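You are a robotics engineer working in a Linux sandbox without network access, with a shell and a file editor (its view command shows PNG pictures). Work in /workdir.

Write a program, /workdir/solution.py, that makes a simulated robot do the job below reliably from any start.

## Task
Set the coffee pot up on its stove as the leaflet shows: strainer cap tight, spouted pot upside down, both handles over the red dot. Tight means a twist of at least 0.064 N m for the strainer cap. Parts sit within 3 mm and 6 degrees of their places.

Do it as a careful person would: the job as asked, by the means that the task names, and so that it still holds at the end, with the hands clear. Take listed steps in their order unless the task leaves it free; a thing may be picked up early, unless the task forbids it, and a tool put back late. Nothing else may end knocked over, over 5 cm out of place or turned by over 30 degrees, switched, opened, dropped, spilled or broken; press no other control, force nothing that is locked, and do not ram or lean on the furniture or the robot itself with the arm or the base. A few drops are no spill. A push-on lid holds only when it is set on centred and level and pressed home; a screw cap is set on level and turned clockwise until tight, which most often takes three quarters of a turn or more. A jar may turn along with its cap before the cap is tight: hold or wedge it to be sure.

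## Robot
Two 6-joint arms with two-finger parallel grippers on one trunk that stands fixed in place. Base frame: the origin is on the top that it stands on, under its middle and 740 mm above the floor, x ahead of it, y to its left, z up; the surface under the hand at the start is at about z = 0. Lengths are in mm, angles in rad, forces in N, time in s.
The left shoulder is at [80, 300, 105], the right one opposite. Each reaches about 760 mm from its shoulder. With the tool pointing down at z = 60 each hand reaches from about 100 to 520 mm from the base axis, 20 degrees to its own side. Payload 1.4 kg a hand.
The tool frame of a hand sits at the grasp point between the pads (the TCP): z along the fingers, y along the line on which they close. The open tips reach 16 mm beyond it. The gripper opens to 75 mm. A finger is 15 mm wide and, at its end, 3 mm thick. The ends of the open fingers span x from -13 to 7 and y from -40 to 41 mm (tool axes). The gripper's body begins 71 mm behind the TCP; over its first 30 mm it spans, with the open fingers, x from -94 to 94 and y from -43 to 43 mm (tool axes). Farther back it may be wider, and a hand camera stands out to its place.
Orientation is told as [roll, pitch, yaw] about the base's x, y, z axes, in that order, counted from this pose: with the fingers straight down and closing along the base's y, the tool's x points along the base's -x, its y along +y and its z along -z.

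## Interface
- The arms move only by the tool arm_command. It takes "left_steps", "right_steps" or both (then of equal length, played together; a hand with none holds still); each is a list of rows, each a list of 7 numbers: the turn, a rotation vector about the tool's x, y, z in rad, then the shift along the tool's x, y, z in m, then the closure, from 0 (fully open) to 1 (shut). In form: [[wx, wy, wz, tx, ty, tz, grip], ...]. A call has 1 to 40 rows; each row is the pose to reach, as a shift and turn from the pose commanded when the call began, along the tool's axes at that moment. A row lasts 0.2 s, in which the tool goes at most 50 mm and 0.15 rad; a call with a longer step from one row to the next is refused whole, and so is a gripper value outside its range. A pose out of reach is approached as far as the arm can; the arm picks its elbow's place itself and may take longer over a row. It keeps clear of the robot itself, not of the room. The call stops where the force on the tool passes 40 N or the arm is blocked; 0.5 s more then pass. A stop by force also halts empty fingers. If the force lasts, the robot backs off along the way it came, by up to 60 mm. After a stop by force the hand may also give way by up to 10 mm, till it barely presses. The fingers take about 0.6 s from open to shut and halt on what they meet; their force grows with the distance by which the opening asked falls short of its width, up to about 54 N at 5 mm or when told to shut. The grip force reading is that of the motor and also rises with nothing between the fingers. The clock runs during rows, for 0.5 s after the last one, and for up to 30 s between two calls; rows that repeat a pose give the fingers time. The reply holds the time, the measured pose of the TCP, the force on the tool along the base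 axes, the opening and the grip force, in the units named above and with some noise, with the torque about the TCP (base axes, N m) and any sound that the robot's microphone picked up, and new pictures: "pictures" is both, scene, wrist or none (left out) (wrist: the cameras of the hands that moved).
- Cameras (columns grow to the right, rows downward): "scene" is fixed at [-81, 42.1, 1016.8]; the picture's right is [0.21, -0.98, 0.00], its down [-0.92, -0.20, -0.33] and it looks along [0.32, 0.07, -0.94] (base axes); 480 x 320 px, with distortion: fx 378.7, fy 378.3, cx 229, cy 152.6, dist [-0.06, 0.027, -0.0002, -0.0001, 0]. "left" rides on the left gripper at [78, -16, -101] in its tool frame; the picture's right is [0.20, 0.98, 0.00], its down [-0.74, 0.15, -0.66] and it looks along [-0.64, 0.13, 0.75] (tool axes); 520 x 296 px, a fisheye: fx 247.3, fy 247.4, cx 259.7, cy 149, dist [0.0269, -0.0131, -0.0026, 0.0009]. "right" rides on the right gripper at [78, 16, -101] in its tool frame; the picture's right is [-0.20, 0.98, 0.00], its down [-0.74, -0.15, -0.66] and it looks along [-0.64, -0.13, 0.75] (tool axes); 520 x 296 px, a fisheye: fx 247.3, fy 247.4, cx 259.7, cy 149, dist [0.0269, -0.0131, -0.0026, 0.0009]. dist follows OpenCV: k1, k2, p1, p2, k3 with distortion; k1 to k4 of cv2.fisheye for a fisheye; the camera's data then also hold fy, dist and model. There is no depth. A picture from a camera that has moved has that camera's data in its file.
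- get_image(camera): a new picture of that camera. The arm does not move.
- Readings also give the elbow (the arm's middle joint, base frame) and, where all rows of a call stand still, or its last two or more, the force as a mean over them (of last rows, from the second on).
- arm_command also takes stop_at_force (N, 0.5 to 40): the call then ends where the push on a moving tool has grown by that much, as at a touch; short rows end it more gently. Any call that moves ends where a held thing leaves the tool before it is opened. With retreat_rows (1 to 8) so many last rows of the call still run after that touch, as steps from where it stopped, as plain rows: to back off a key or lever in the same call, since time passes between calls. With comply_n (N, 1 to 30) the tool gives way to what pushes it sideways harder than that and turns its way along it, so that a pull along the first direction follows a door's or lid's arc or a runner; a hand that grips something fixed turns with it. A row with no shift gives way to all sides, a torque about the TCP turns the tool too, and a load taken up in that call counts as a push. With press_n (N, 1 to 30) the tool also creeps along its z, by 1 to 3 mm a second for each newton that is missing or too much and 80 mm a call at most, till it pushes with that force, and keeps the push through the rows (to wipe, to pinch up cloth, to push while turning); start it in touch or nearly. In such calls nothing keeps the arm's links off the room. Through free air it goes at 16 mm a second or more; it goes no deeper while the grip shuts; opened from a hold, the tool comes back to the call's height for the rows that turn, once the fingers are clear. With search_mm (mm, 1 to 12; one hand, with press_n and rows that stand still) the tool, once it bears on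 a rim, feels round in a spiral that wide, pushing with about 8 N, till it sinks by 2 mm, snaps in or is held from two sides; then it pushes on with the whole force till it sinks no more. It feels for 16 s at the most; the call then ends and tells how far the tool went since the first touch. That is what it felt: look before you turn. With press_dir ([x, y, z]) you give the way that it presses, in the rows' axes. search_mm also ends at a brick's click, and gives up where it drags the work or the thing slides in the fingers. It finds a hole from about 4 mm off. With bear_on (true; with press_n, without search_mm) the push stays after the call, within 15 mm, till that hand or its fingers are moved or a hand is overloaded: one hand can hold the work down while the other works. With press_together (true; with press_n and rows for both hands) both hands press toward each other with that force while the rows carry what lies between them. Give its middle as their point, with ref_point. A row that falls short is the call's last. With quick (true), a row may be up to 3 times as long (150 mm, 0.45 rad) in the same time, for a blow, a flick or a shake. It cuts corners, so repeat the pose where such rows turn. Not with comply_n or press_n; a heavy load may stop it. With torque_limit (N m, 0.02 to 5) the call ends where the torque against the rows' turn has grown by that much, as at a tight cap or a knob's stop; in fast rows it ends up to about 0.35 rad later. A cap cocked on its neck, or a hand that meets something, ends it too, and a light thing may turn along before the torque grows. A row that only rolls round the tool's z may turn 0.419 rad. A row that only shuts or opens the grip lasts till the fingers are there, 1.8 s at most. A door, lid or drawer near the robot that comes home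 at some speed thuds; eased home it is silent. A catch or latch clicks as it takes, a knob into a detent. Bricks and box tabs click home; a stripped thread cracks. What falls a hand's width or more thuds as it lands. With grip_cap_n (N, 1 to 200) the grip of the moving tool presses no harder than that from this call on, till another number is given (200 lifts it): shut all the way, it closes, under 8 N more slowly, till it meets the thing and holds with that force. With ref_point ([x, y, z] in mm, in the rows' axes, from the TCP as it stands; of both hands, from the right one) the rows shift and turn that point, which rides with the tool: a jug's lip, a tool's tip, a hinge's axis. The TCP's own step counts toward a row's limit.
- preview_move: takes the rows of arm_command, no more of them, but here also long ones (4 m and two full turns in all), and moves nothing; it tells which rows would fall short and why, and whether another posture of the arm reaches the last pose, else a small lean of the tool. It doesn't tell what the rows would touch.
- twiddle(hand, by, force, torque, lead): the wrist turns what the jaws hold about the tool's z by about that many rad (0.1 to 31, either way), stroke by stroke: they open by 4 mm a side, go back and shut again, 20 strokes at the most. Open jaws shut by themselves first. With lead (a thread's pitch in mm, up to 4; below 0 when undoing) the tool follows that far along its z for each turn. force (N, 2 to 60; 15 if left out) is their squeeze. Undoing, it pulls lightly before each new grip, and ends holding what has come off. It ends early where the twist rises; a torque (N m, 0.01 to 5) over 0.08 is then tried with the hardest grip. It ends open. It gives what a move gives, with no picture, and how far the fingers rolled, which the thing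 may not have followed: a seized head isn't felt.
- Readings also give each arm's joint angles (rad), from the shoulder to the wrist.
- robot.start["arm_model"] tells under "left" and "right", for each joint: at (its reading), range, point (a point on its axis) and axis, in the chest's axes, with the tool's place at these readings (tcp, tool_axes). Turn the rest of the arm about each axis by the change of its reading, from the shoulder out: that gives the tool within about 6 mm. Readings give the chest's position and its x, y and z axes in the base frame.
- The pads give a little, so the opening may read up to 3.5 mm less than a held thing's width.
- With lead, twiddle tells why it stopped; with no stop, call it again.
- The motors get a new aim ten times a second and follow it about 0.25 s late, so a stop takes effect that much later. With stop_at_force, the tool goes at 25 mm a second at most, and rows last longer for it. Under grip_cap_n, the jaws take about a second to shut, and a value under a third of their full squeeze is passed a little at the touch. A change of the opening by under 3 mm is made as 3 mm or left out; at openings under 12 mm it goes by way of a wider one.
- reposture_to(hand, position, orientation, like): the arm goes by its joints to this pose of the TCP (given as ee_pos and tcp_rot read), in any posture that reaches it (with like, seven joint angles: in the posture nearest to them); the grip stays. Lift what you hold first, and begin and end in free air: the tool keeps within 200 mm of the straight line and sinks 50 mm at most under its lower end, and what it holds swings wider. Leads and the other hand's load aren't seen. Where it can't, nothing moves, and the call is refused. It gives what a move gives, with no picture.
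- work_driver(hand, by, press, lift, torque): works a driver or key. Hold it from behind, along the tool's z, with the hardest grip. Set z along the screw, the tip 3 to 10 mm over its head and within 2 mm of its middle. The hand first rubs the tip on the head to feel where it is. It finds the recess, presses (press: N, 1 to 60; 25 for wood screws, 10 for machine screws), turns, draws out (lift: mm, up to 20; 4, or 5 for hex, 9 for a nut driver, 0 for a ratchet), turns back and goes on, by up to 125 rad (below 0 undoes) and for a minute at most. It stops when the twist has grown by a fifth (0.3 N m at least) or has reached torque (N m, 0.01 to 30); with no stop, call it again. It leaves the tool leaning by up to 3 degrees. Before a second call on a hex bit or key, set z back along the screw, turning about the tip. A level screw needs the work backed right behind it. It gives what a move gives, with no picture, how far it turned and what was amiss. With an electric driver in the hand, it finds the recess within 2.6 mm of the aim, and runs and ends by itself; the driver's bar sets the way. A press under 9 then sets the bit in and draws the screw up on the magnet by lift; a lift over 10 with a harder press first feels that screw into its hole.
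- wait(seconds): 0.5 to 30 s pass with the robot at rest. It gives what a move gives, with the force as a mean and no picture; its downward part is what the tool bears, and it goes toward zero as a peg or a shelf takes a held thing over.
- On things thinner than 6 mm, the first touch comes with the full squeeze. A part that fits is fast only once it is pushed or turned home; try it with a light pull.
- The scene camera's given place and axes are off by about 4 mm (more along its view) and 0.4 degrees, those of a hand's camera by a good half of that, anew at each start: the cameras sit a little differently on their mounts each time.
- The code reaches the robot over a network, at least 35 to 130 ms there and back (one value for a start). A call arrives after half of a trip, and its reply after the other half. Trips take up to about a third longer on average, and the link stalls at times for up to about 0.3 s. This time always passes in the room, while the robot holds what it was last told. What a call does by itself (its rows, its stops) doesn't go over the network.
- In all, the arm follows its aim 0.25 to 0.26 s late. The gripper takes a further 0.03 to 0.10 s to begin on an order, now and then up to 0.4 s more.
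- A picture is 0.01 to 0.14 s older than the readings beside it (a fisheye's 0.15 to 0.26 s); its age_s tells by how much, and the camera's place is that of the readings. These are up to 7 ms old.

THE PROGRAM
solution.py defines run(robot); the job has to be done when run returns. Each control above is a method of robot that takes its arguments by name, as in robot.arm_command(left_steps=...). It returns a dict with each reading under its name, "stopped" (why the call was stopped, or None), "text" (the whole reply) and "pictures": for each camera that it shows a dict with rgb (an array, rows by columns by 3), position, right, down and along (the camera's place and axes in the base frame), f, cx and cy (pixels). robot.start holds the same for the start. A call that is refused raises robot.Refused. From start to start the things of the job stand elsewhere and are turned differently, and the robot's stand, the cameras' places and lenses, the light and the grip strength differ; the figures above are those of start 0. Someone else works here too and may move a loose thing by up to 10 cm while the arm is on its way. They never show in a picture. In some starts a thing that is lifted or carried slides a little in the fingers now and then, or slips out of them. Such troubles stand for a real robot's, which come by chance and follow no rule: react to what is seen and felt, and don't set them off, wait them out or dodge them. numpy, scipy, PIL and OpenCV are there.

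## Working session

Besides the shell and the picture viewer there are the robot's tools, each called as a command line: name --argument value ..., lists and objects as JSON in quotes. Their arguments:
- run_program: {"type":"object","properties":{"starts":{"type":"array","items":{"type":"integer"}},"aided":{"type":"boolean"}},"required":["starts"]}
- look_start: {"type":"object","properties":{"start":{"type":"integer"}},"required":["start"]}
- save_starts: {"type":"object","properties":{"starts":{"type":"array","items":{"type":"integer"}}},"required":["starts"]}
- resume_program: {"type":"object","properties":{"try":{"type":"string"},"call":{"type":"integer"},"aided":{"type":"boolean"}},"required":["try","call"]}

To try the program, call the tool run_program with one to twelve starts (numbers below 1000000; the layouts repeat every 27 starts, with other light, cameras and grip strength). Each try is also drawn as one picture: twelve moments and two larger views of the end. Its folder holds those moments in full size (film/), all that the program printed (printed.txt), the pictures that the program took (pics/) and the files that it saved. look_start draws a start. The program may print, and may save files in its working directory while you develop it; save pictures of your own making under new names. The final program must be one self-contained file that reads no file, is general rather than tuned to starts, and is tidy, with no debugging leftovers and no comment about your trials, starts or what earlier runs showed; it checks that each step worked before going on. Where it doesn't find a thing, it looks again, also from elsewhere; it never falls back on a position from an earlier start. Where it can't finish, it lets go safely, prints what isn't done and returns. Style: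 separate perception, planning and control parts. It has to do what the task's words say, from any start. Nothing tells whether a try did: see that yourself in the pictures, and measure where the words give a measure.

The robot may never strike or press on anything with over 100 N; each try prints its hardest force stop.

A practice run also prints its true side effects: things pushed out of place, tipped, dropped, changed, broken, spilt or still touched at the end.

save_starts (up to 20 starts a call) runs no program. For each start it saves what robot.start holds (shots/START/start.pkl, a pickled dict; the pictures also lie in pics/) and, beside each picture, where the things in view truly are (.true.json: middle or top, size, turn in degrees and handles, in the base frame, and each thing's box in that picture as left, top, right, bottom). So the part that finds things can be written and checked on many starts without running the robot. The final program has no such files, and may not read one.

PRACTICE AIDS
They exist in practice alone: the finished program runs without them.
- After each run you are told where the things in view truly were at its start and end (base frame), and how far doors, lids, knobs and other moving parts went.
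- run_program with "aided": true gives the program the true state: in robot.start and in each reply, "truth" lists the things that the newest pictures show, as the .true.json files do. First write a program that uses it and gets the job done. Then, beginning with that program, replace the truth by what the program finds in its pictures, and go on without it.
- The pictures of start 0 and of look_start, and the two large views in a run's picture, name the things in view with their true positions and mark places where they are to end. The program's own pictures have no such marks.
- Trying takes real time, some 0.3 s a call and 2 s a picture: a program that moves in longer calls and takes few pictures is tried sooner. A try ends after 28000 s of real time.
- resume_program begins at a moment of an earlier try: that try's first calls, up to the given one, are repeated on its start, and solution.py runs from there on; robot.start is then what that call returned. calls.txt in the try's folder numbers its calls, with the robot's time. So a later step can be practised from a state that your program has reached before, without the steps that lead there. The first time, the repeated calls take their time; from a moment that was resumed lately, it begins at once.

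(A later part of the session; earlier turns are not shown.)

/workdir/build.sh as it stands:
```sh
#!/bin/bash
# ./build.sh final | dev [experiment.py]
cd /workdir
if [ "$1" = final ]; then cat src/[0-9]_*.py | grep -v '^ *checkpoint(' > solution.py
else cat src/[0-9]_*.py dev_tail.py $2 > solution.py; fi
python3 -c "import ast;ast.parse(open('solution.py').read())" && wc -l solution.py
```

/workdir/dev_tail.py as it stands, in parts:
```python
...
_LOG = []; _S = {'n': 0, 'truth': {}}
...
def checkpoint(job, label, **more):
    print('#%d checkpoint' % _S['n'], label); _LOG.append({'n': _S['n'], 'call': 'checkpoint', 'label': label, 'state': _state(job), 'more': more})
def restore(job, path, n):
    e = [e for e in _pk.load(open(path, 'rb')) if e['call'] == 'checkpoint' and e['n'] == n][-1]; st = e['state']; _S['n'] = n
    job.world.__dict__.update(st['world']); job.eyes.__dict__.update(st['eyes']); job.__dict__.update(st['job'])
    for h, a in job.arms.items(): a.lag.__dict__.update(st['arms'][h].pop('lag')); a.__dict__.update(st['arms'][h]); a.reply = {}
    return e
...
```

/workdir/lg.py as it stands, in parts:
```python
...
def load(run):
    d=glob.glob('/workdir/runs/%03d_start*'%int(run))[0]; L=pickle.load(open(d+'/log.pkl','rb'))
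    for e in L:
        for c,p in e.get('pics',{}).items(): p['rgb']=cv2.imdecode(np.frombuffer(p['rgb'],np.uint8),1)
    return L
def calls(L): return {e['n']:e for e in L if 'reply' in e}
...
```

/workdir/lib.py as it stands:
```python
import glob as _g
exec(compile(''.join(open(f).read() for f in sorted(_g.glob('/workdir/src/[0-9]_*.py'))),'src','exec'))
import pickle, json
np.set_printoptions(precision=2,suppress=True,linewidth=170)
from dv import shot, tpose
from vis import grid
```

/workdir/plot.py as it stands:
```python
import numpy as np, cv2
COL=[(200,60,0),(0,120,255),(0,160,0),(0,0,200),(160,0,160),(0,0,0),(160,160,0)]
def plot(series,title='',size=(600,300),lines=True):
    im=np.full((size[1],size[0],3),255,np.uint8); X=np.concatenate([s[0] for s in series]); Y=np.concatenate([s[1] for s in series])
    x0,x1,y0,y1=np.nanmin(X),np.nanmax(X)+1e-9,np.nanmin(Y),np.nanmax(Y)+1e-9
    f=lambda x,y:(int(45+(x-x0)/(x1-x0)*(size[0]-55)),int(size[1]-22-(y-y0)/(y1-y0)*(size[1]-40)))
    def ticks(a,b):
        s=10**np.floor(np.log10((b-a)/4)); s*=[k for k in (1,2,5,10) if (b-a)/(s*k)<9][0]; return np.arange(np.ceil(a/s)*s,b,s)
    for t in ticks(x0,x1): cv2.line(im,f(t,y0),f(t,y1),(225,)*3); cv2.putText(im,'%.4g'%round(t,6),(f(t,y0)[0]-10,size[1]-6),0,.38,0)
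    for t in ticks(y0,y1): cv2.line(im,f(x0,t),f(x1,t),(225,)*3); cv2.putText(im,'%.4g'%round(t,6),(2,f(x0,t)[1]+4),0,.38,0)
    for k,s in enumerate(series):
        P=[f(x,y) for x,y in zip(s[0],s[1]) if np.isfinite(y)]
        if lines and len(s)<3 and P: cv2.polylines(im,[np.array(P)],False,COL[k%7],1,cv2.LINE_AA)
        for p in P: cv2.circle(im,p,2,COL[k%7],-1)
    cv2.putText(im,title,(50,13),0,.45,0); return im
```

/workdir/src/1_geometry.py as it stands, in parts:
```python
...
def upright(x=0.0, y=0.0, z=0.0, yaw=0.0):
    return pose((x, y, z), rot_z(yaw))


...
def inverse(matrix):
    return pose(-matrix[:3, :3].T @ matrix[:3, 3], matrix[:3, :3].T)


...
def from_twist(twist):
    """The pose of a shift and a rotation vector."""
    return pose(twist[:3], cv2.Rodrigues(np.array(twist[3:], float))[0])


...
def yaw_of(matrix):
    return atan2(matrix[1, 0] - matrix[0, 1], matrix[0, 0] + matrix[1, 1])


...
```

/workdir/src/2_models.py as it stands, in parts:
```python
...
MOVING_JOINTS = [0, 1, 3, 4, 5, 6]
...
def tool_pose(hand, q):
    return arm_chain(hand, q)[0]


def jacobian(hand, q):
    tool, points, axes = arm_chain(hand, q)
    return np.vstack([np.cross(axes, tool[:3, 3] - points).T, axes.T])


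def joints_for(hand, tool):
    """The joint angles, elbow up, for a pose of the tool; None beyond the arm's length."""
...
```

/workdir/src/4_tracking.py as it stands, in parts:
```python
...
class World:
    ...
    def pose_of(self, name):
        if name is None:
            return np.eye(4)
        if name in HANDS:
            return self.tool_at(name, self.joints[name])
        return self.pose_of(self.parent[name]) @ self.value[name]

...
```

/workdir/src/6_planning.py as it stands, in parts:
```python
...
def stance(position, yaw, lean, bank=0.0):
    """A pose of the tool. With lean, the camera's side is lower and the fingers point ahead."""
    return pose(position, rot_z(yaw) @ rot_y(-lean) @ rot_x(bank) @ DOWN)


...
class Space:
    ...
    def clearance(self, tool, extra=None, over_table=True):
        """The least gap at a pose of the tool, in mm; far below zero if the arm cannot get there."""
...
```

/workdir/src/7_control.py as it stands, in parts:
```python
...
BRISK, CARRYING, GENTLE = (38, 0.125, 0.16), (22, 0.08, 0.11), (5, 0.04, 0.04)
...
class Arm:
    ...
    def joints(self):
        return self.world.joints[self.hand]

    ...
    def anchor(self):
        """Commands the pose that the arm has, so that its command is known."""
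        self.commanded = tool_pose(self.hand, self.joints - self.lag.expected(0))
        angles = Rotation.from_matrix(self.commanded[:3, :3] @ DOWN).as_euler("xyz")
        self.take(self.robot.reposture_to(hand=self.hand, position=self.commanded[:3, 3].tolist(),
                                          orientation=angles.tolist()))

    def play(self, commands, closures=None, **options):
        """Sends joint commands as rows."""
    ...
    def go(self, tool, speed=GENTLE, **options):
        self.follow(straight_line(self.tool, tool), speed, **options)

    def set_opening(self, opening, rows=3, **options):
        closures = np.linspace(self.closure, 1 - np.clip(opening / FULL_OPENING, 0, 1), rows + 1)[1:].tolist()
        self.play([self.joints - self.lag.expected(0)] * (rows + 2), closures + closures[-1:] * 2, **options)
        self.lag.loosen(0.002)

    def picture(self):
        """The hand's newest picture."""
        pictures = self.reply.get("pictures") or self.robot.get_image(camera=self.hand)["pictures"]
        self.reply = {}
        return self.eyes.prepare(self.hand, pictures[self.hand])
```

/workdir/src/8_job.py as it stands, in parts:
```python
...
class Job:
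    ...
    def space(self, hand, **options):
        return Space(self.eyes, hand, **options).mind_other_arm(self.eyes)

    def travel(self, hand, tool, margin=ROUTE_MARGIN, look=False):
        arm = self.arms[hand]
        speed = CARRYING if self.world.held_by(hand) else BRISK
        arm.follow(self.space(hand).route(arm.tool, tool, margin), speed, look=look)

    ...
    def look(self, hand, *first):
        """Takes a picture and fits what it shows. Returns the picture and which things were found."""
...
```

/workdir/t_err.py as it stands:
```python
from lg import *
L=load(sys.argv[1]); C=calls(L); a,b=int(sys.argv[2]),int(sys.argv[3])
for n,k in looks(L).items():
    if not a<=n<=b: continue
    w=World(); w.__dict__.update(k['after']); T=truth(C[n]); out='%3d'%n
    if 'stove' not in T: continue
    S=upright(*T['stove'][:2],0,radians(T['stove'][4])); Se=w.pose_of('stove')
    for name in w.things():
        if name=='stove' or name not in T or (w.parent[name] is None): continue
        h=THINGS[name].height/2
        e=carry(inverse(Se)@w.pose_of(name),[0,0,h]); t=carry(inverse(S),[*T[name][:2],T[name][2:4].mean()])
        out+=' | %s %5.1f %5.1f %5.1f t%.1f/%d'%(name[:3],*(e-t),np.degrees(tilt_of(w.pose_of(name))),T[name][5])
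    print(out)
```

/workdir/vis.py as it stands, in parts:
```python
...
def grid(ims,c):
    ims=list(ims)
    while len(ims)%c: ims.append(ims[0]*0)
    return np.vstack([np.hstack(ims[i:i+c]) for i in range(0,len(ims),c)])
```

View /workdir/v/a.png

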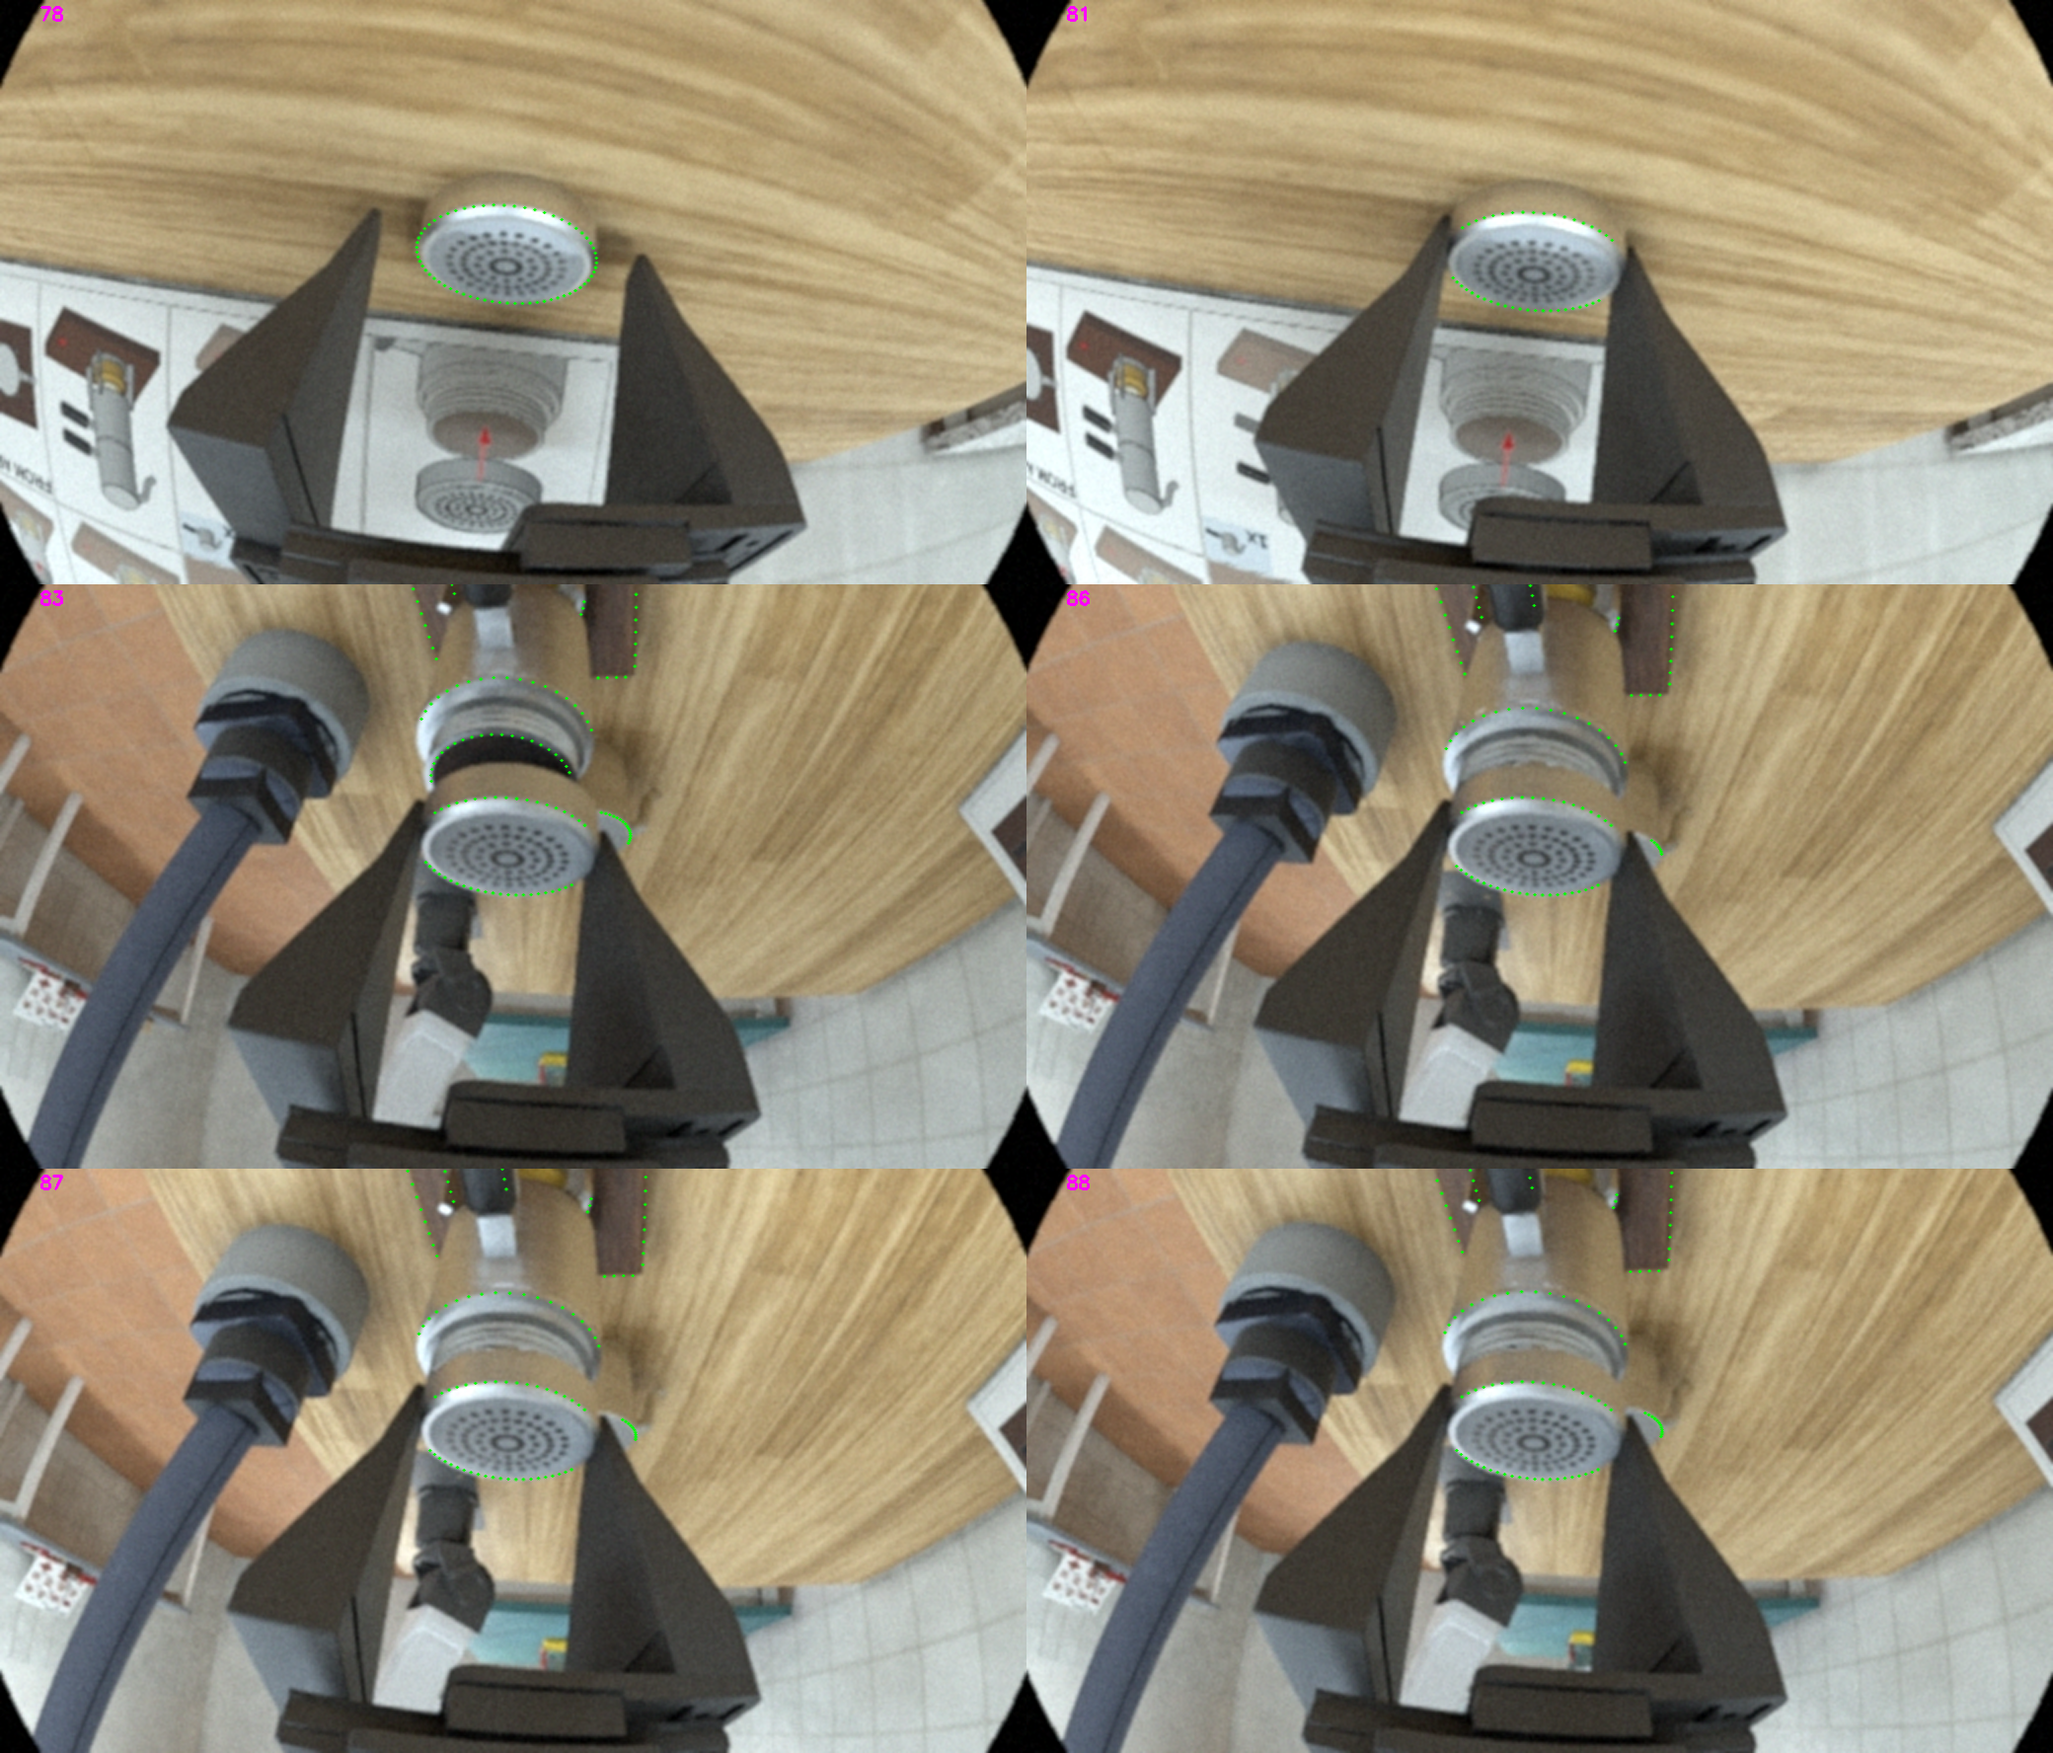

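```bash
cd /workdir && sed -n 78,92p runs/010_start1/calls.txt | cut -c1-200; python3 t_err.py 10 75 91; python3 - <<'E'
from lg import *
L=load(10);C=calls(L)
print(C[88]['reply']['text'][:3000]); print(C[88]['reply'].keys()); print(C[88]['reply']['truth'])
E
```

```text
78 213.5 s arm_command
79 215.2 s arm_command
80 216.6 s arm_command
81 218.3 s arm_command
82 221.2 s arm_command
83 228.7 s arm_command
84 230.6 s arm_command
85 232.4 s arm_command
86 234.1 s arm_command
87 235.9 s arm_command
88 238.2 s arm_command
89 240.0 s arm_command
90 242.6 s arm_command
91 244.0 s arm_command
92 248.7 s arm_command
 75 | bur  -0.7  -0.3  -0.5 t0.8/0 | boi  -0.3  -0.1  -0.1 t0.3/0 | bas  -0.3  -0.8   0.8 t1.2/0
 76 | bur  -0.7  -0.3  -0.5 t0.8/0 | boi  -0.3  -0.1  -0.1 t0.3/0 | bas  -0.3  -0.8   0.9 t1.2/0
 77 | bur  -0.7  -0.3  -0.5 t0.8/0 | boi  -0.3  -0.1  -0.0 t0.3/0 | bas  -0.2  -0.8   1.0 t1.2/0
 78 | bur  -0.7  -0.3  -0.5 t0.8/0 | boi  -0.3  -0.1   0.1 t0.3/0 | bas  -0.2  -0.8   1.1 t1.2/0
 81 | bur  -0.7  -0.3  -0.5 t0.8/0 | boi  -0.3  -0.1   0.1 t0.3/0 | bas  -0.2  -0.8   1.1 t1.2/0 | cap   1.6   4.1  -0.2 t0.8/0
 82 | bur  -0.7  -0.3  -0.5 t0.8/0 | boi  -0.3  -0.1   0.1 t0.3/0 | bas  -0.2  -0.8   1.1 t1.2/0 | cap   0.8   3.0   0.0 t0.5/1
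 83 | bur  -0.7  -0.3  -0.5 t0.8/0 | boi  -0.3  -0.0   0.1 t0.2/0 | bas  -0.0  -0.5   1.5 t1.1/0 | cap   2.1  -1.0  -0.4 t0.5/1
 84 | bur  -0.7  -0.3  -0.5 t0.8/0 | boi  -0.3   0.0   0.2 t0.2/0 | bas  -0.1  -0.4   1.5 t1.1/0 | cap   2.4  -0.8  -0.8 t0.1/1
 85 | bur  -0.7  -0.3  -0.5 t0.8/0 | boi  -0.3   0.0   0.1 t0.2/0 | bas  -0.1  -0.3   1.5 t1.1/0 | cap   1.8  -0.1  -1.1 t0.1/2
 86 | bur  -0.7  -0.3  -0.5 t0.8/0 | boi  -0.3   0.0   0.1 t0.2/0 | bas  -0.2  -0.3   1.5 t1.1/0 | cap   2.0  -0.4  -0.9 t0.0/2
 87 | bur  -0.7  -0.3  -0.5 t0.8/0 | boi  -0.3   0.0   0.1 t0.2/0 | bas  -0.2  -0.2   1.5 t1.0/0 | cap   1.7  -0.2  -1.7 t0.8/1
 88 | bur  -0.7  -0.3  -0.5 t0.8/0 | boi  -0.3   0.0   0.1 t0.2/0 | bas  -0.2  -0.2   1.5 t1.0/0 | cap   1.5  -1.2  -1.8 t1.7/0
 91 | bur  -0.7  -0.3  -0.5 t0.8/0 | boi   0.1   2.5   0.1 t0.2/0 | bas   0.2   2.8   1.5 t1.0/0 | cap 174.4 -178.0 132.2 t1.6/180
time_s: 238.2
left_ee_pos: [151.2, 82.5, 151.1]
left_tcp_rot: [-0.039, -0.365, -1.737]
left_wrist_force: [-1.0, 2.4, 5.2]
left_wrist_torque: [0.13, 0.07, 0.01]
left_gripper_width: 49.4
left_gripper_force: 57.3
left_joint angles: [1.107, -0.253, 0.0, 1.934, 1.183, 1.326, -0.604]
left_elbow: [38.8, 340.9, 361.0]
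right_ee_pos: [230.7, -391.9, 225.8]
right_tcp_rot: [-0.035, -0.258, -0.529]
right_wrist_force: [-0.5, -0.3, -0.5]
right_wrist_torque: [0.0, -0.03, 0.02]
right_gripper_width: 74.6
right_gripper_force: 0.1
right_joint angles: [-0.464, -0.274, 0.0, 1.634, 1.527, 1.621, 0.061]
right_elbow: [14.0, -277.0, 359.1]
left joints allow a turn about the tool's z of: [1.396, -2.967]
chest position: [0.0, 0.2, 105.0]
chest axes: [[1.0, 0.0, 0.0], [0.0, 1.0, 0.0], [0.0, 0.0, 1.0]]
dict_keys(['stopped', 'text', 'time_s', 'left_ee_pos', 'left_tcp_rot', 'left_wrist_force', 'left_wrist_torque', 'left_gripper_width', 'left_gripper_force', 'left_joint angles', 'left_elbow', 'right_ee_pos', 'right_tcp_rot', 'right_wrist_force', 'right_wrist_torque', 'right_gripper_width', 'right_gripper_force', 'right_joint angles', 'right_elbow', "left joints allow a turn about the tool's z of", 'chest position', 'chest axes', 'truth'])
[{'name': 'spirit stove', 'centre': [143.0, 92.0, 34.0], 'size': [153.0, 104.0, 67.0], 'yaw': 98.0, 'tilt': 0, 'foot_top_z': [0.0, 67.0]}, {'name': 'brass burner', 'centre': [146.0, 72.0, 28.0], 'size': [44.0, 44.0, 24.0], 'yaw': 34.0, 'tilt': 0, 'foot_top_z': [16.0, 40.0]}, {'name': 'water boiler', 'centre': [141.0, 101.0, 86.0], 'size': [116.0, 56.0, 60.0], 'yaw': 96.0, 'tilt': 0, 'foot_top_z': [56.0, 116.0]}, {'name': 'coffee basket', 'centre': [144.0, 71.0, 100.0], 'size': [56.0, 56.0, 68.0], 'yaw': 52.0, 'tilt': 0, 'foot_top_z': [66.0, 134.0]}, {'name': 'spouted pot', 'centre': [171.0, -64.0, 30.0], 'size': [147.0, 56.0, 60.0], 'yaw': 165.0, 'tilt': 0, 'foot_top_z': [0.0, 60.0]}, {'name': 'strainer cap', 'centre': [145.0, 68.0, 140.0], 'size': [51.0, 51.0, 13.0], 'yaw': -120.0, 'tilt': 0, 'foot_top_z': [134.0, 147.0]}]
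```

```bash
cd /workdir && cat > e2.py <<'E'

def experiment(robot):
    job = Job(robot); restore(job, '/workdir/runs/010_start1/log.pkl', 82)
    hand = 'left'; arm, w = job.arms[hand], job.world
    def T(): return _S['truth']
    def show(tag):
        t = T(); r = _LOG[-1]['reply'] if 'reply' in _LOG[-1] else _LOG[-2]['reply']
        print(tag, 'cap', t['cap'], 'bas', t['basket'], 'boi', t['boiler'], 'F', r['left_wrist_force'], 'M', r['left_wrist_torque'], 'w', r['left_gripper_width'])
    arm.set_opening(41, 1, pictures='wrist'); job.look(hand, 'cap')
    yaw0 = yaw_of(w.pose_of('cap'))
    # turn so that the roll joint has room
    st = w.pose_of('stove')
    def tool_at(xy, z, yaw): return upright(xy[0], xy[1], z, yaw) @ inverse(w.value['cap'])
    xy = w.pose_of('basket')[:2, 3].copy()
    best = None
    for yaw in np.arange(0, 6.28, .1):
        q = job.space(hand).joints(tool_at(xy, 146, yaw))
        if q is not None and job.space(hand).clearance(tool_at(xy, 160, yaw)) > 8: print('yaw %.1f' % yaw, q); best = max(best or (-9,), (q[5], yaw))
    yaw = best[1]
    job.travel(hand, tool_at(xy, 146, yaw), look=True); job.look(hand, 'stove', 'cap'); show('above')
    z = 140
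    for k in range(4):
        xy = w.pose_of('cap')[:2, 3] - (T()['cap'][:2] - T()['basket'][:2])
        arm.go(tool_at(xy, z, yaw), look=True); arm.picture(); show('align'); z -= 1.5
    xy = w.pose_of('cap')[:2, 3] - (T()['cap'][:2] - T()['basket'][:2])
    for z in (133, 131, 129, 127, 125, 123):
        arm.go(tool_at(xy, z, yaw), look=True, is_free=False); arm.picture(); show('down %d' % z)
    checkpoint(job, 'down', xy=xy, yaw=yaw)
    for k in range(12):
        yaw -= 0.25
        if job.space(hand).joints(tool_at(xy, 121, yaw)) is None: break
        arm.go(tool_at(xy, 121, yaw), look=True, is_free=False); arm.picture(); show('turn %d' % k)
    checkpoint(job, 'turned', xy=xy, yaw=yaw)
E
./build.sh dev e2.py
```

```text
1605 solution.py
```

resume_program --try "010_start1" --call 82 --aided true

```text
start 1: the program ran to its end; ended at 279 s after 23 calls; force stops 0; side effects: pot cap is still touched; picture: runs/012_start1/film.png
truly, at the start (base frame, mm): spirit stove middle [143.0, 92.0, 34.0], turned 98.0 degrees; brass burner middle [341.0, -121.0, 12.0], turned -50.0 degrees; water boiler middle [291.0, 65.0, 30.0], turned 70.0 degrees; coffee basket middle [266.0, 242.0, 34.0], turned 114.0 degrees; spouted pot middle [171.0, -64.0, 30.0], turned 165.0 degrees; strainer cap middle [442.0, 293.0, 6.0], turned -19.0 degrees; leaflet middle [612.0, 154.0, 133.0], turned -87.0 degrees
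truly, at the end (base frame, mm): spirit stove middle [143.0, 92.0, 34.0], turned 98.0 degrees; brass burner middle [146.0, 72.0, 28.0], turned 34.0 degrees; water boiler middle [144.0, 100.0, 86.0], turned 92.0 degrees; coffee basket middle [145.0, 69.0, 100.0], turned 26.0 degrees; spouted pot middle [171.0, -64.0, 30.0], turned 165.0 degrees; strainer cap middle [144.0, 69.0, 136.0], turned -176.0 degrees
.   3.] w49.4
turn 1 cap [144.  72. 130. -47.   1.] bas [144.  72.  66.  49.   1.] boi [144.14  71.16  55.    96.     1.  ] F [-0.5, 0.7, 4.3] M [0.13, -0.03, 0.03] w 49.4
#97   move l to [148.  80. 140.] err [0.7 0.3 7.8] dq [  1. -10. -22.  18.   8.   5.] w49.4
turn 2 cap [144.  71. 130. -61.   0.] bas [144.  71.  66.  47.   0.] boi [144.61  71.11  56.    95.     0.  ] F [-0.2, 0.2, 6.4] M [0.01, -0.08, 0.02] w 49.4
#98   move l to [149.  80. 140.] err [1.5 0.6 7.9] dq [ -3. -16. -16.  12.   6.  -0.] w49.4
turn 3 cap [145.  71. 130. -76.   0.] bas [145.  71.  66.  44.   0.] boi [144.61  71.11  56.    95.     0.  ] F [-1.0, 1.9, 4.4] M [0.0, -0.08, 0.01] w 49.4
#99   move l to [150.  81. 140.] err [ 1.  -0.   7.8] dq [  1. -13. -19.  12.  10.   8.] w49.4
turn 4 cap [145.  71. 129. -90.   0.] bas [145.  71.  66.  43.   0.] boi [144.61  71.11  56.    95.     0.  ] F [-0.3, 1.3, 5.0] M [-0.04, -0.03, 0.07] w 49.4
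#100   move l to [151.  81. 140.] err [ 1.  -1.3  7.4] dq [  0. -20. -10.  -2.   5.   9.] w49.4
turn 5 cap [ 145.   69.  129. -104.    0.] bas [146.  69.  66.  39.   0.] boi [145.05  70.02  56.    92.     0.  ] F [0.0, 1.1, 2.7] M [0.04, 0.03, 0.03] w 49.4
#101   move l to [152.  81. 140.] err [ 1.4 -1.6  7.5] dq [ -3. -15. -15.   1.   0.   7.] w49.4
turn 6 cap [ 145.   69.  129. -118.    0.] bas [145.  69.  66.  36.   0.] boi [145.05  70.02  56.    92.     0.  ] F [-0.7, 1.5, 2.6] M [-0.05, 0.02, 0.06] w 49.4
#102   move l to [153.  81. 140.] err [ 0.6 -1.8  7.7] dq [  1. -18. -13.  -2.   2.   9.] w49.4
turn 7 cap [ 145.   69.  129. -133.    1.] bas [145.  69.  66.  34.   1.] boi [145.05  70.02  56.    92.     1.  ] F [-1.1, 0.1, 3.6] M [-0.12, 0.02, 0.02] w 49.4
#103   move l to [155.  81. 140.] err [ 0.5 -2.3  7.8] dq [  2. -15. -16.   1.   0.   9.] w49.4
turn 8 cap [ 144.   69.  129. -147.    1.] bas [145.  69.  66.  32.   1.] boi [145.05  70.02  56.    92.     1.  ] F [0.2, 1.1, 2.0] M [-0.06, 0.01, 0.04] w 49.4
#104   move l to [156.  80. 140.] err [-0.1 -2.5  7.4] dq [  3. -17. -14.  -2.  -3.  13.] w49.4
turn 9 cap [ 144.   69.  129. -161.    1.] bas [145.  69.  66.  28.   1.] boi [145.05  70.02  56.    92.     1.  ] F [-0.8, 1.2, 3.1] M [-0.07, 0.07, 0.03] w 49.4
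#105   move l to [156.  79. 140.] err [ 0.  -2.   7.5] dq [  1. -16. -15.   2.  -4.   8.] w49.4
turn 10 cap [ 144.   69.  129. -176.    1.] bas [145.  69.  66.  26.   1.] boi [145.05  70.02  56.    92.     1.  ] F [-0.9, -0.2, 2.8] M [0.02, 0.05, 0.01] w 49.4
#105 checkpoint turned
```

```bash
cd /workdir && cat runs/012_start1/printed.txt | cut -c1-220 | grep -v "^yaw"
```

```text
#83 look l cap | cap s0.46 n39 x0 | miss {'cap'}
#84   move l to [148.  74. 165.] err [ 0.9 -2.2 -0.9] dq [-0.  3.  0. -4. -1.  4.] w49.4
#84 look l stove,cap | sto s0.89 n57 x1 | cap s0.97 n39 x0 | boi s1.00 n12 x2 | bas s0.25 n40 x1 | pot s0.94 n64 x1 | miss 
above cap [145.  66. 145. -19.   1.] bas [144.  71.  66.  52.   0.] boi [144.14  71.16  56.    96.     0.  ] F [-0.1, 0.4, -0.1] M [-0.05, 0.0, 0.01] w 49.4
#85   move l to [147.  76. 159.] err [ 0.4 -0.1  0.6] dq [-2. -2. -0. -3. -1. -9.] w49.4
align cap [144.  70. 140. -19.   1.] bas [144.  71.  66.  52.   0.] boi [144.14  71.16  56.    96.     0.  ] F [-0.2, 0.7, -0.5] M [-0.03, 0.0, -0.03] w 49.4
#86   move l to [147.  77. 158.] err [ 0.  -0.3 -0.1] dq [ 2.  3. -2.  0.  1. -2.] w49.4
align cap [144.  71. 138. -19.   1.] bas [144.  71.  66.  52.   0.] boi [144.14  71.16  56.    96.     0.  ] F [0.2, 2.5, -3.2] M [-0.08, -0.06, 0.01] w 49.4
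#87   move l to [147.  76. 156.] err [ 0.9 -0.2  1.4] dq [-3.  1. -7.  4.  1.  0.] w49.4
align cap [144.  71. 138. -19.   1.] bas [144.  71.  66.  52.   0.] boi [144.14  71.16  56.    96.     0.  ] F [-0.2, -1.1, 1.7] M [0.01, -0.02, -0.04] w 49.4
#88   move l to [147.  76. 155.] err [ 0.1  1.5 -1.8] dq [-1. -0.  7. -1.  1.  1.] w49.4
align cap [144.  72. 134. -19.   1.] bas [144.  71.  66.  52.   0.] boi [144.14  71.16  56.    96.     0.  ] F [0.4, -0.2, -0.4] M [-0.02, -0.03, 0.01] w 49.4
#89   move l to [147.  76. 152.] err [ 0.5 -0.2  0.6] dq [-1. -2. -1. -2.  0. -2.] w49.4
down 133 cap [144.  71. 134. -19.   1.] bas [144.  71.  66.  52.   0.] boi [144.14  71.16  56.    96.     0.  ] F [0.2, 0.4, 0.1] M [-0.01, 0.0, 0.05] w 49.4
#90   move l to [147.  76. 150.] err [ 0.1 -0.5  0.3] dq [ 1. -1. -1. -2.  0.  0.] w49.4
down 131 cap [144.  71. 131. -19.   1.] bas [145.  71.  66.  52.   0.] boi [144.14  71.16  56.    96.     0.  ] F [-0.8, 1.3, -1.4] M [-0.05, -0.03, -0.04] w 49.4
#91   move l to [147.  76. 148.] err [ 0.1 -0.2  1. ] dq [ 0. -1. -3.  2.  1. -0.] w49.4
down 129 cap [144.  71. 130. -19.   1.] bas [144.  71.  66.  52.   1.] boi [144.14  71.16  56.    96.     0.  ] F [-0.2, -1.1, 1.0] M [-0.02, 0.0, -0.01] w 49.4
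#92   move l to [147.  76. 146.] err [1.1 0.2 2.8] dq [ -3.   1. -11.   9.   3.  -0.] w49.4
down 127 cap [145.  71. 130. -19.   1.] bas [144.  71.  66.  52.   1.] boi [144.14  71.16  56.    96.     1.  ] F [-0.5, -0.5, 0.7] M [0.0, -0.03, 0.0] w 49.4
#93   move l to [147.  76. 144.] err [0.5 0.5 4.7] dq [ -1.  -9. -11.   8.   3.  -2.] w49.4
down 125 cap [145.  72. 130. -19.   1.] bas [144.  71.  66.  52.   1.] boi [144.14  71.16  56.    96.     1.  ] F [-0.5, -0.3, 2.3] M [0.11, 0.01, 0.02] w 49.4
#94   move l to [147.  76. 142.] err [0.3 0.4 6.5] dq [  1.  -9. -18.  16.   5.  -1.] w49.4
down 123 cap [145.  72. 130. -19.   1.] bas [144.  71.  66.  52.   1.] boi [144.14  71.16  55.    96.     1.  ] F [-0.1, -0.9, 6.2] M [0.13, -0.04, -0.01] w 49.4
#94 checkpoint down
#95   move l to [147.  77. 140.] err [0.4 2.2 8.2] dq [  5. -22. -13.  16.  15.   5.] w49.4
turn 0 cap [144.  73. 130. -33.   1.] bas [144.  72.  66.  51.   1.] boi [144.14  71.16  55.    96.     1.  ] F [-0.1, -1.1, 6.2] M [0.17, -0.03, 0.04] w 49.4
#96   move l to [147.  79. 140.] err [0.3 1.7 8.1] dq [  4. -23. -12.  13.  12.   3.] w49.4
turn 1 cap [144.  72. 130. -47.   1.] bas [144.  72.  66.  49.   1.] boi [144.14  71.16  55.    96.     1.  ] F [-0.5, 0.7, 4.3] M [0.13, -0.03, 0.03] w 49.4
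#97   move l to [148.  80. 140.] err [0.7 0.3 7.8] dq [  1. -10. -22.  18.   8.   5.] w49.4
turn 2 cap [144.  71. 130. -61.   0.] bas [144.  71.  66.  47.   0.] boi [144.61  71.11  56.    95.     0.  ] F [-0.2, 0.2, 6.4] M [0.01, -0.08, 0.02] w 49.4
#98   move l to [149.  80. 140.] err [1.5 0.6 7.9] dq [ -3. -16. -16.  12.   6.  -0.] w49.4
turn 3 cap [145.  71. 130. -76.   0.] bas [145.  71.  66.  44.   0.] boi [144.61  71.11  56.    95.     0.  ] F [-1.0, 1.9, 4.4] M [0.0, -0.08, 0.01] w 49.4
#99   move l to [150.  81. 140.] err [ 1.  -0.   7.8] dq [  1. -13. -19.  12.  10.   8.] w49.4
turn 4 cap [145.  71. 129. -90.   0.] bas [145.  71.  66.  43.   0.] boi [144.61  71.11  56.    95.     0.  ] F [-0.3, 1.3, 5.0] M [-0.04, -0.03, 0.07] w 49.4
#100   move l to [151.  81. 140.] err [ 1.  -1.3  7.4] dq [  0. -20. -10.  -2.   5.   9.] w49.4
turn 5 cap [ 145.   69.  129. -104.    0.] bas [146.  69.  66.  39.   0.] boi [145.05  70.02  56.    92.     0.  ] F [0.0, 1.1, 2.7] M [0.04, 0.03, 0.03] w 49.4
#101   move l to [152.  81. 140.] err [ 1.4 -1.6  7.5] dq [ -3. -15. -15.   1.   0.   7.] w49.4
turn 6 cap [ 145.   69.  129. -118.    0.] bas [145.  69.  66.  36.   0.] boi [145.05  70.02  56.    92.     0.  ] F [-0.7, 1.5, 2.6] M [-0.05, 0.02, 0.06] w 49.4
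#102   move l to [153.  81. 140.] err [ 0.6 -1.8  7.7] dq [  1. -18. -13.  -2.   2.   9.] w49.4
turn 7 cap [ 145.   69.  129. -133.    1.] bas [145.  69.  66.  34.   1.] boi [145.05  70.02  56.    92.     1.  ] F [-1.1, 0.1, 3.6] M [-0.12, 0.02, 0.02] w 49.4
#103   move l to [155.  81. 140.] err [ 0.5 -2.3  7.8] dq [  2. -15. -16.   1.   0.   9.] w49.4
turn 8 cap [ 144.   69.  129. -147.    1.] bas [145.  69.  66.  32.   1.] boi [145.05  70.02  56.    92.     1.  ] F [0.2, 1.1, 2.0] M [-0.06, 0.01, 0.04] w 49.4
#104   move l to [156.  80. 140.] err [-0.1 -2.5  7.4] dq [  3. -17. -14.  -2.  -3.  13.] w49.4
turn 9 cap [ 144.   69.  129. -161.    1.] bas [145.  69.  66.  28.   1.] boi [145.05  70.02  56.    92.     1.  ] F [-0.8, 1.2, 3.1] M [-0.07, 0.07, 0.03] w 49.4
#105   move l to [156.  79. 140.] err [ 0.  -2.   7.5] dq [  1. -16. -15.   2.  -4.   8.] w49.4
turn 10 cap [ 144.   69.  129. -176.    1.] bas [145.  69.  66.  26.   1.] boi [145.05  70.02  56.    92.     1.  ] F [-0.9, -0.2, 2.8] M [0.02, 0.05, 0.01] w 49.4
#105 checkpoint turned
```

```bash
cd /workdir && cat > zoom.py <<'E'
from lg import *
# zoom.py run:n:cx:cy ...   (crop 130x110 at 5x)
out=[];Ls={}
for a in sys.argv[1:]:
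    r,n,cx,cy=map(int,a.split(':')); L=Ls.setdefault(r,None) or load(r); Ls[r]=L
    im=list(calls(L)[n]['pics'].values())[0]['rgb'][...,::-1]
    x0,y0=max(cx-65,0),max(cy-60,0); c=cv2.resize(im[y0:y0+120,x0:x0+130],None,fx=5,fy=5,interpolation=cv2.INTER_CUBIC).copy()
    cv2.putText(c,a,(10,20),0,.6,(255,0,255),2); out.append(c)
cv2.imwrite('v/a.png',grid(out,3))
E
python3 zoom.py 12:84:258:100 12:85:258:105 12:94:258:110 10:75:258:130 10:56:258:130 10:64:258:140
```

```text
(no output)
```

View /workdir/v/a.png

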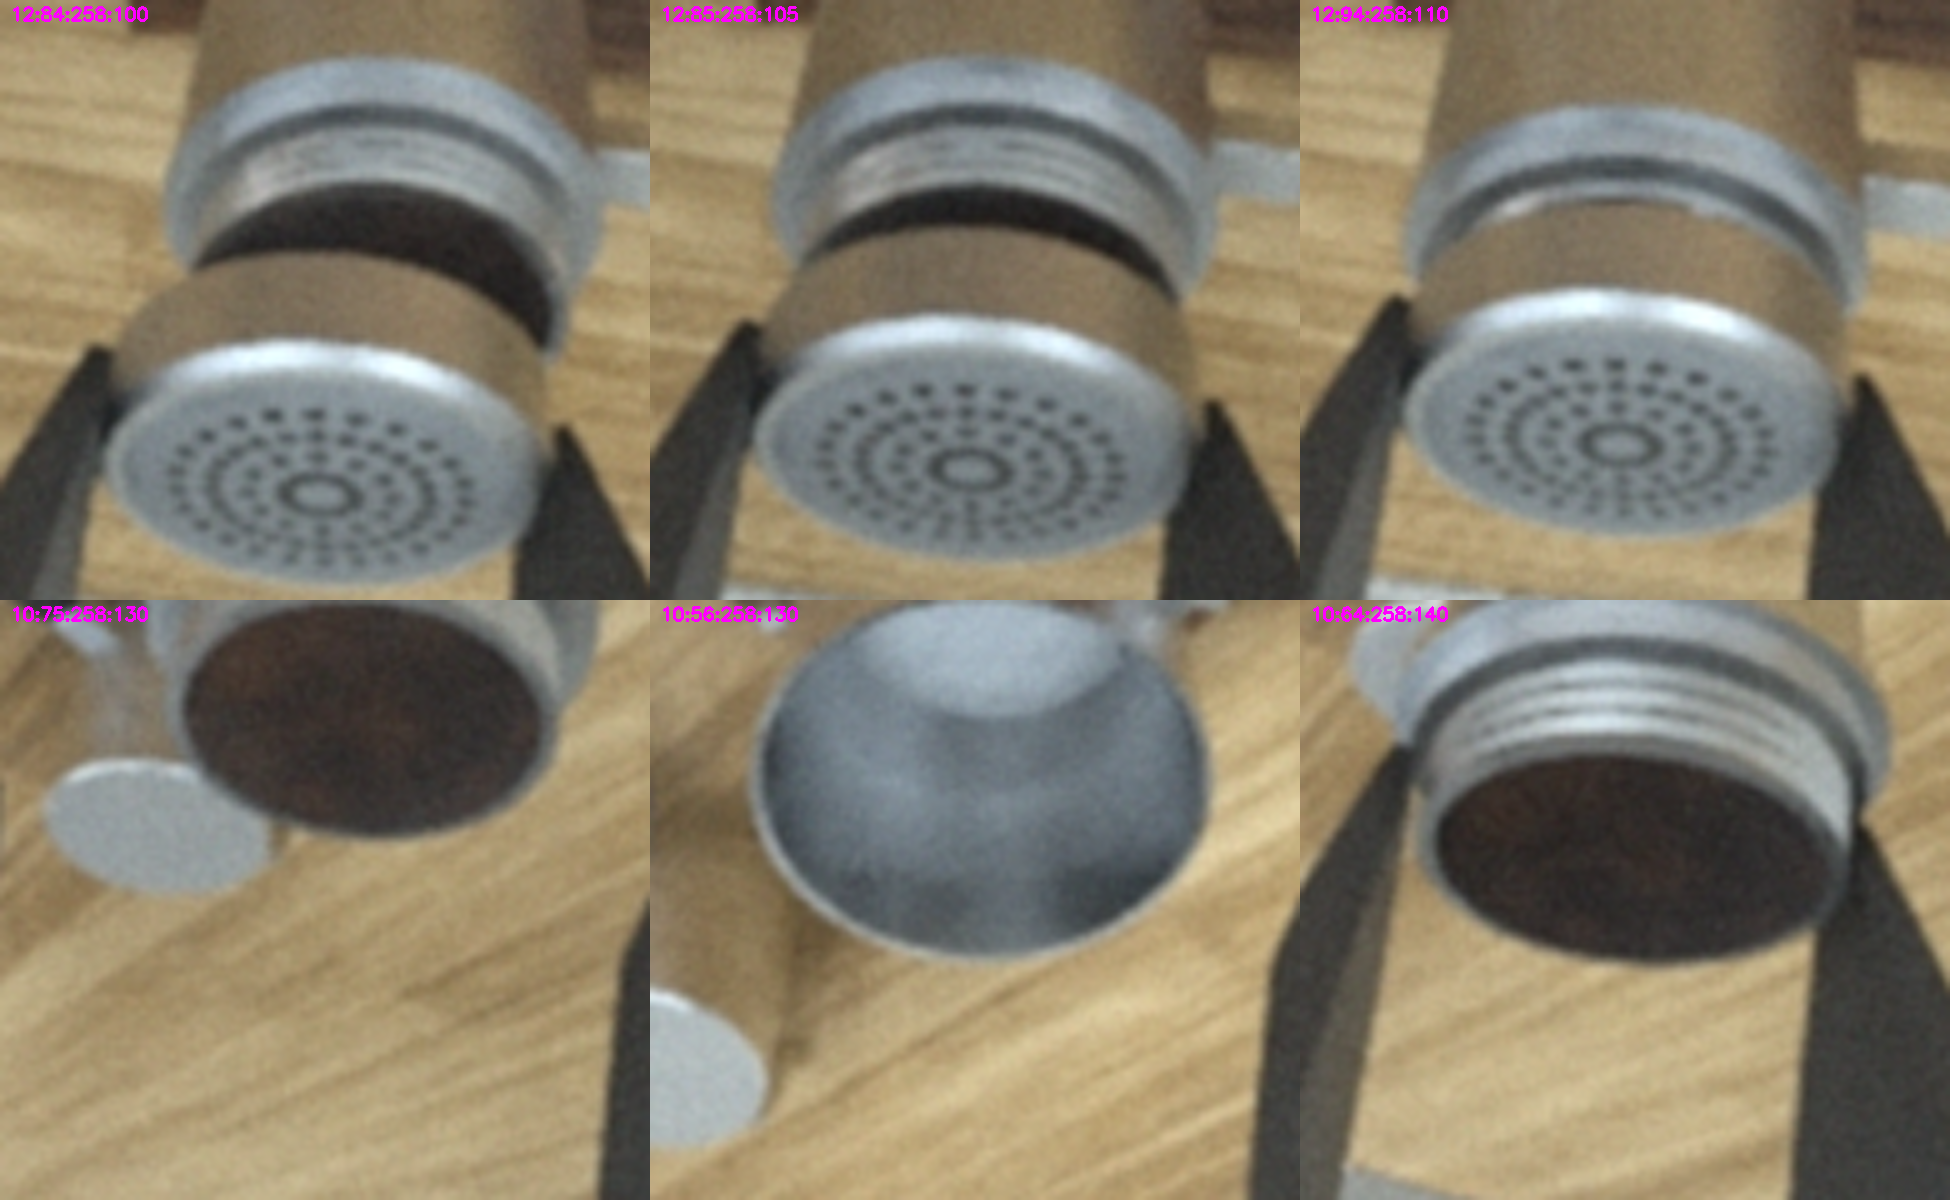

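```bash
cd /workdir && cat > t_k.py <<'E'
from lg import *
X=[];Y=[];tag=[]
for run in map(int,sys.argv[1:]):
    L=load(run)
    for e in L:
        if e['call']!='arm_command' or 'cmd' not in e: continue
        h='left' if 'left_steps' in e['args'] else 'right'; r=e['reply']
        if e['cmd'][h] is None: continue
        row=np.array(e['args'][h+'_steps'][-1]); cmd=e['cmd'][h]@from_twist(np.r_[row[3:6]*1000,row[:3]])
        qc=joints_for(h,cmd); q=np.array(r[h+'_joint angles'])[MOVING_JOINTS]
        q=q+np.linalg.pinv(jacobian(h,q)[:3])@(r[h+'_ee_pos']-tool_pose(h,q)[:3,3])
        J=jacobian(h,q); J[:3]/=1000
        X.append(q-qc); Y.append(J.T@np.r_[r[h+'_wrist_force'],r[h+'_wrist_torque']]); tag.append((run,e['n'],h))
X=np.array(X);Y=np.array(Y)
for j in range(6):
    A=np.c_[X[:,j],np.ones(len(X))]; c=np.linalg.lstsq(A,Y[:,j],rcond=None)[0]; print(j,c,'res',np.std(Y[:,j]-A@c).round(3),'sd',Y[:,j].std().round(3), 'lag sd',X[:,j].std().round(4))
from plot import *
pickle.dump((X,Y,tag),open('v/k.pkl','wb'))
im=np.full((600,1200,3),255,np.uint8)
for j in range(6):
    ox,oy=200+400*(j%3),150+300*(j//3); cv2.line(im,(ox-190,oy),(ox+190,oy),(0,0,0)); cv2.line(im,(ox,oy-140),(ox,oy+140),(0,0,0))
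    s=140/np.abs(Y[:,j]).max(); cv2.putText(im,'j%d ymax %.2f x+-.038'%(j,140/s),(ox-190,oy-125),0,.5,(0,0,0))
    for x,y,t in zip(X[:,j],Y[:,j],tag): cv2.circle(im,(int(ox+x*5000),int(oy-y*s)),2,(255,0,0) if t[2]=='left' else (0,0,255),-1)
cv2.imwrite('v/a.png',im)
E
python3 t_k.py 10 12
```

```text
0 [-10.023  -0.034] res 0.176 sd 0.178 lag sd 0.0029
1 [30.895 -0.056] res 0.335 sd 0.403 lag sd 0.0072
2 [26.288  0.016] res 0.58 sd 0.638 lag sd 0.0102
3 [2.306 0.08 ] res 0.322 sd 0.323 lag sd 0.0095
4 [9.233 0.008] res 0.113 sd 0.118 lag sd 0.0039
5 [ 3.158 -0.009] res 0.054 sd 0.055 lag sd 0.0037
```

View /workdir/v/a.png

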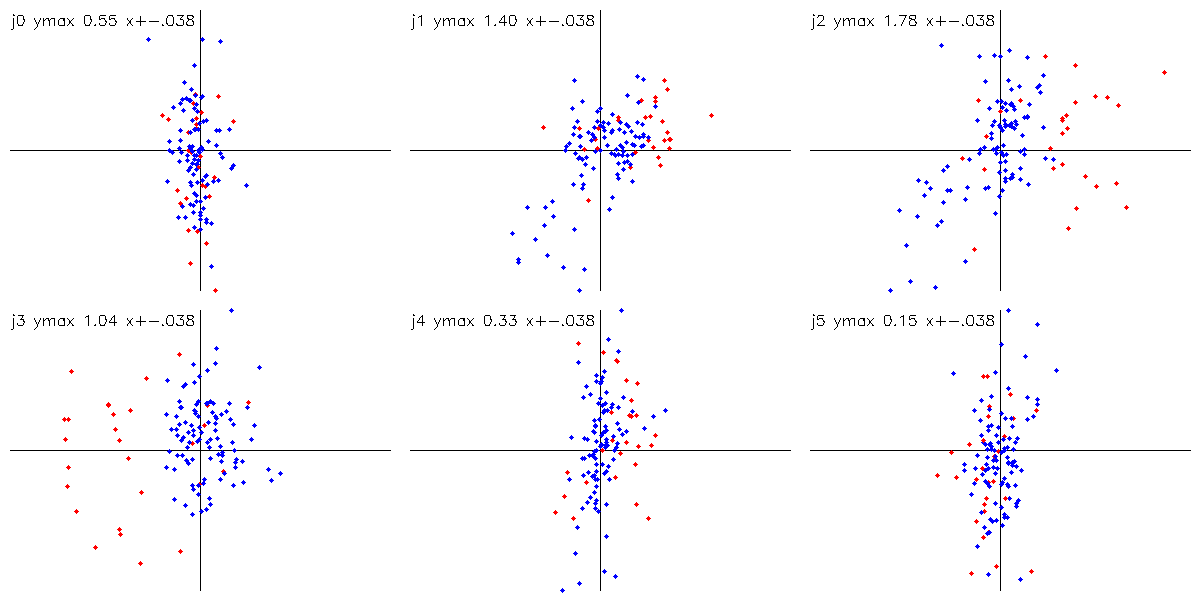

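```bash
cd /workdir && cat > e3.py <<'E'

def experiment(robot):
    global _VERBOSE; _VERBOSE = False
    job = Job(robot); hand = 'right'; arm = job.arms[hand]; arm.anchor()
    arm.set_opening(20, 3); rng = np.random.default_rng(0)
    for yaw in (0.0, 1.0):
        arm.go(stance((330, -300, 40), yaw, 0.0), BRISK)
        base = joints_for(hand, stance((330, -300, -5), yaw, 0.0))
        arm.play(list(np.linspace(arm.joints, base, 10)))
        for k in range(25):
            q = base + rng.normal(size=6) * (0.008, 0.012, 0.012, 0.025, 0.025, 0.03)
            arm.play([q] * 10)
            print(k, ((arm.joints - q) * 1000).round(0), arm.reply['right_wrist_force'], arm.reply['right_wrist_torque'])
        arm.play(list(np.linspace(base, joints_for(hand, stance((330, -300, 40), yaw, 0.0)), 6)))
    print(arm.reply['text'])
E
./build.sh dev e3.py
```

```text
1587 solution.py
```

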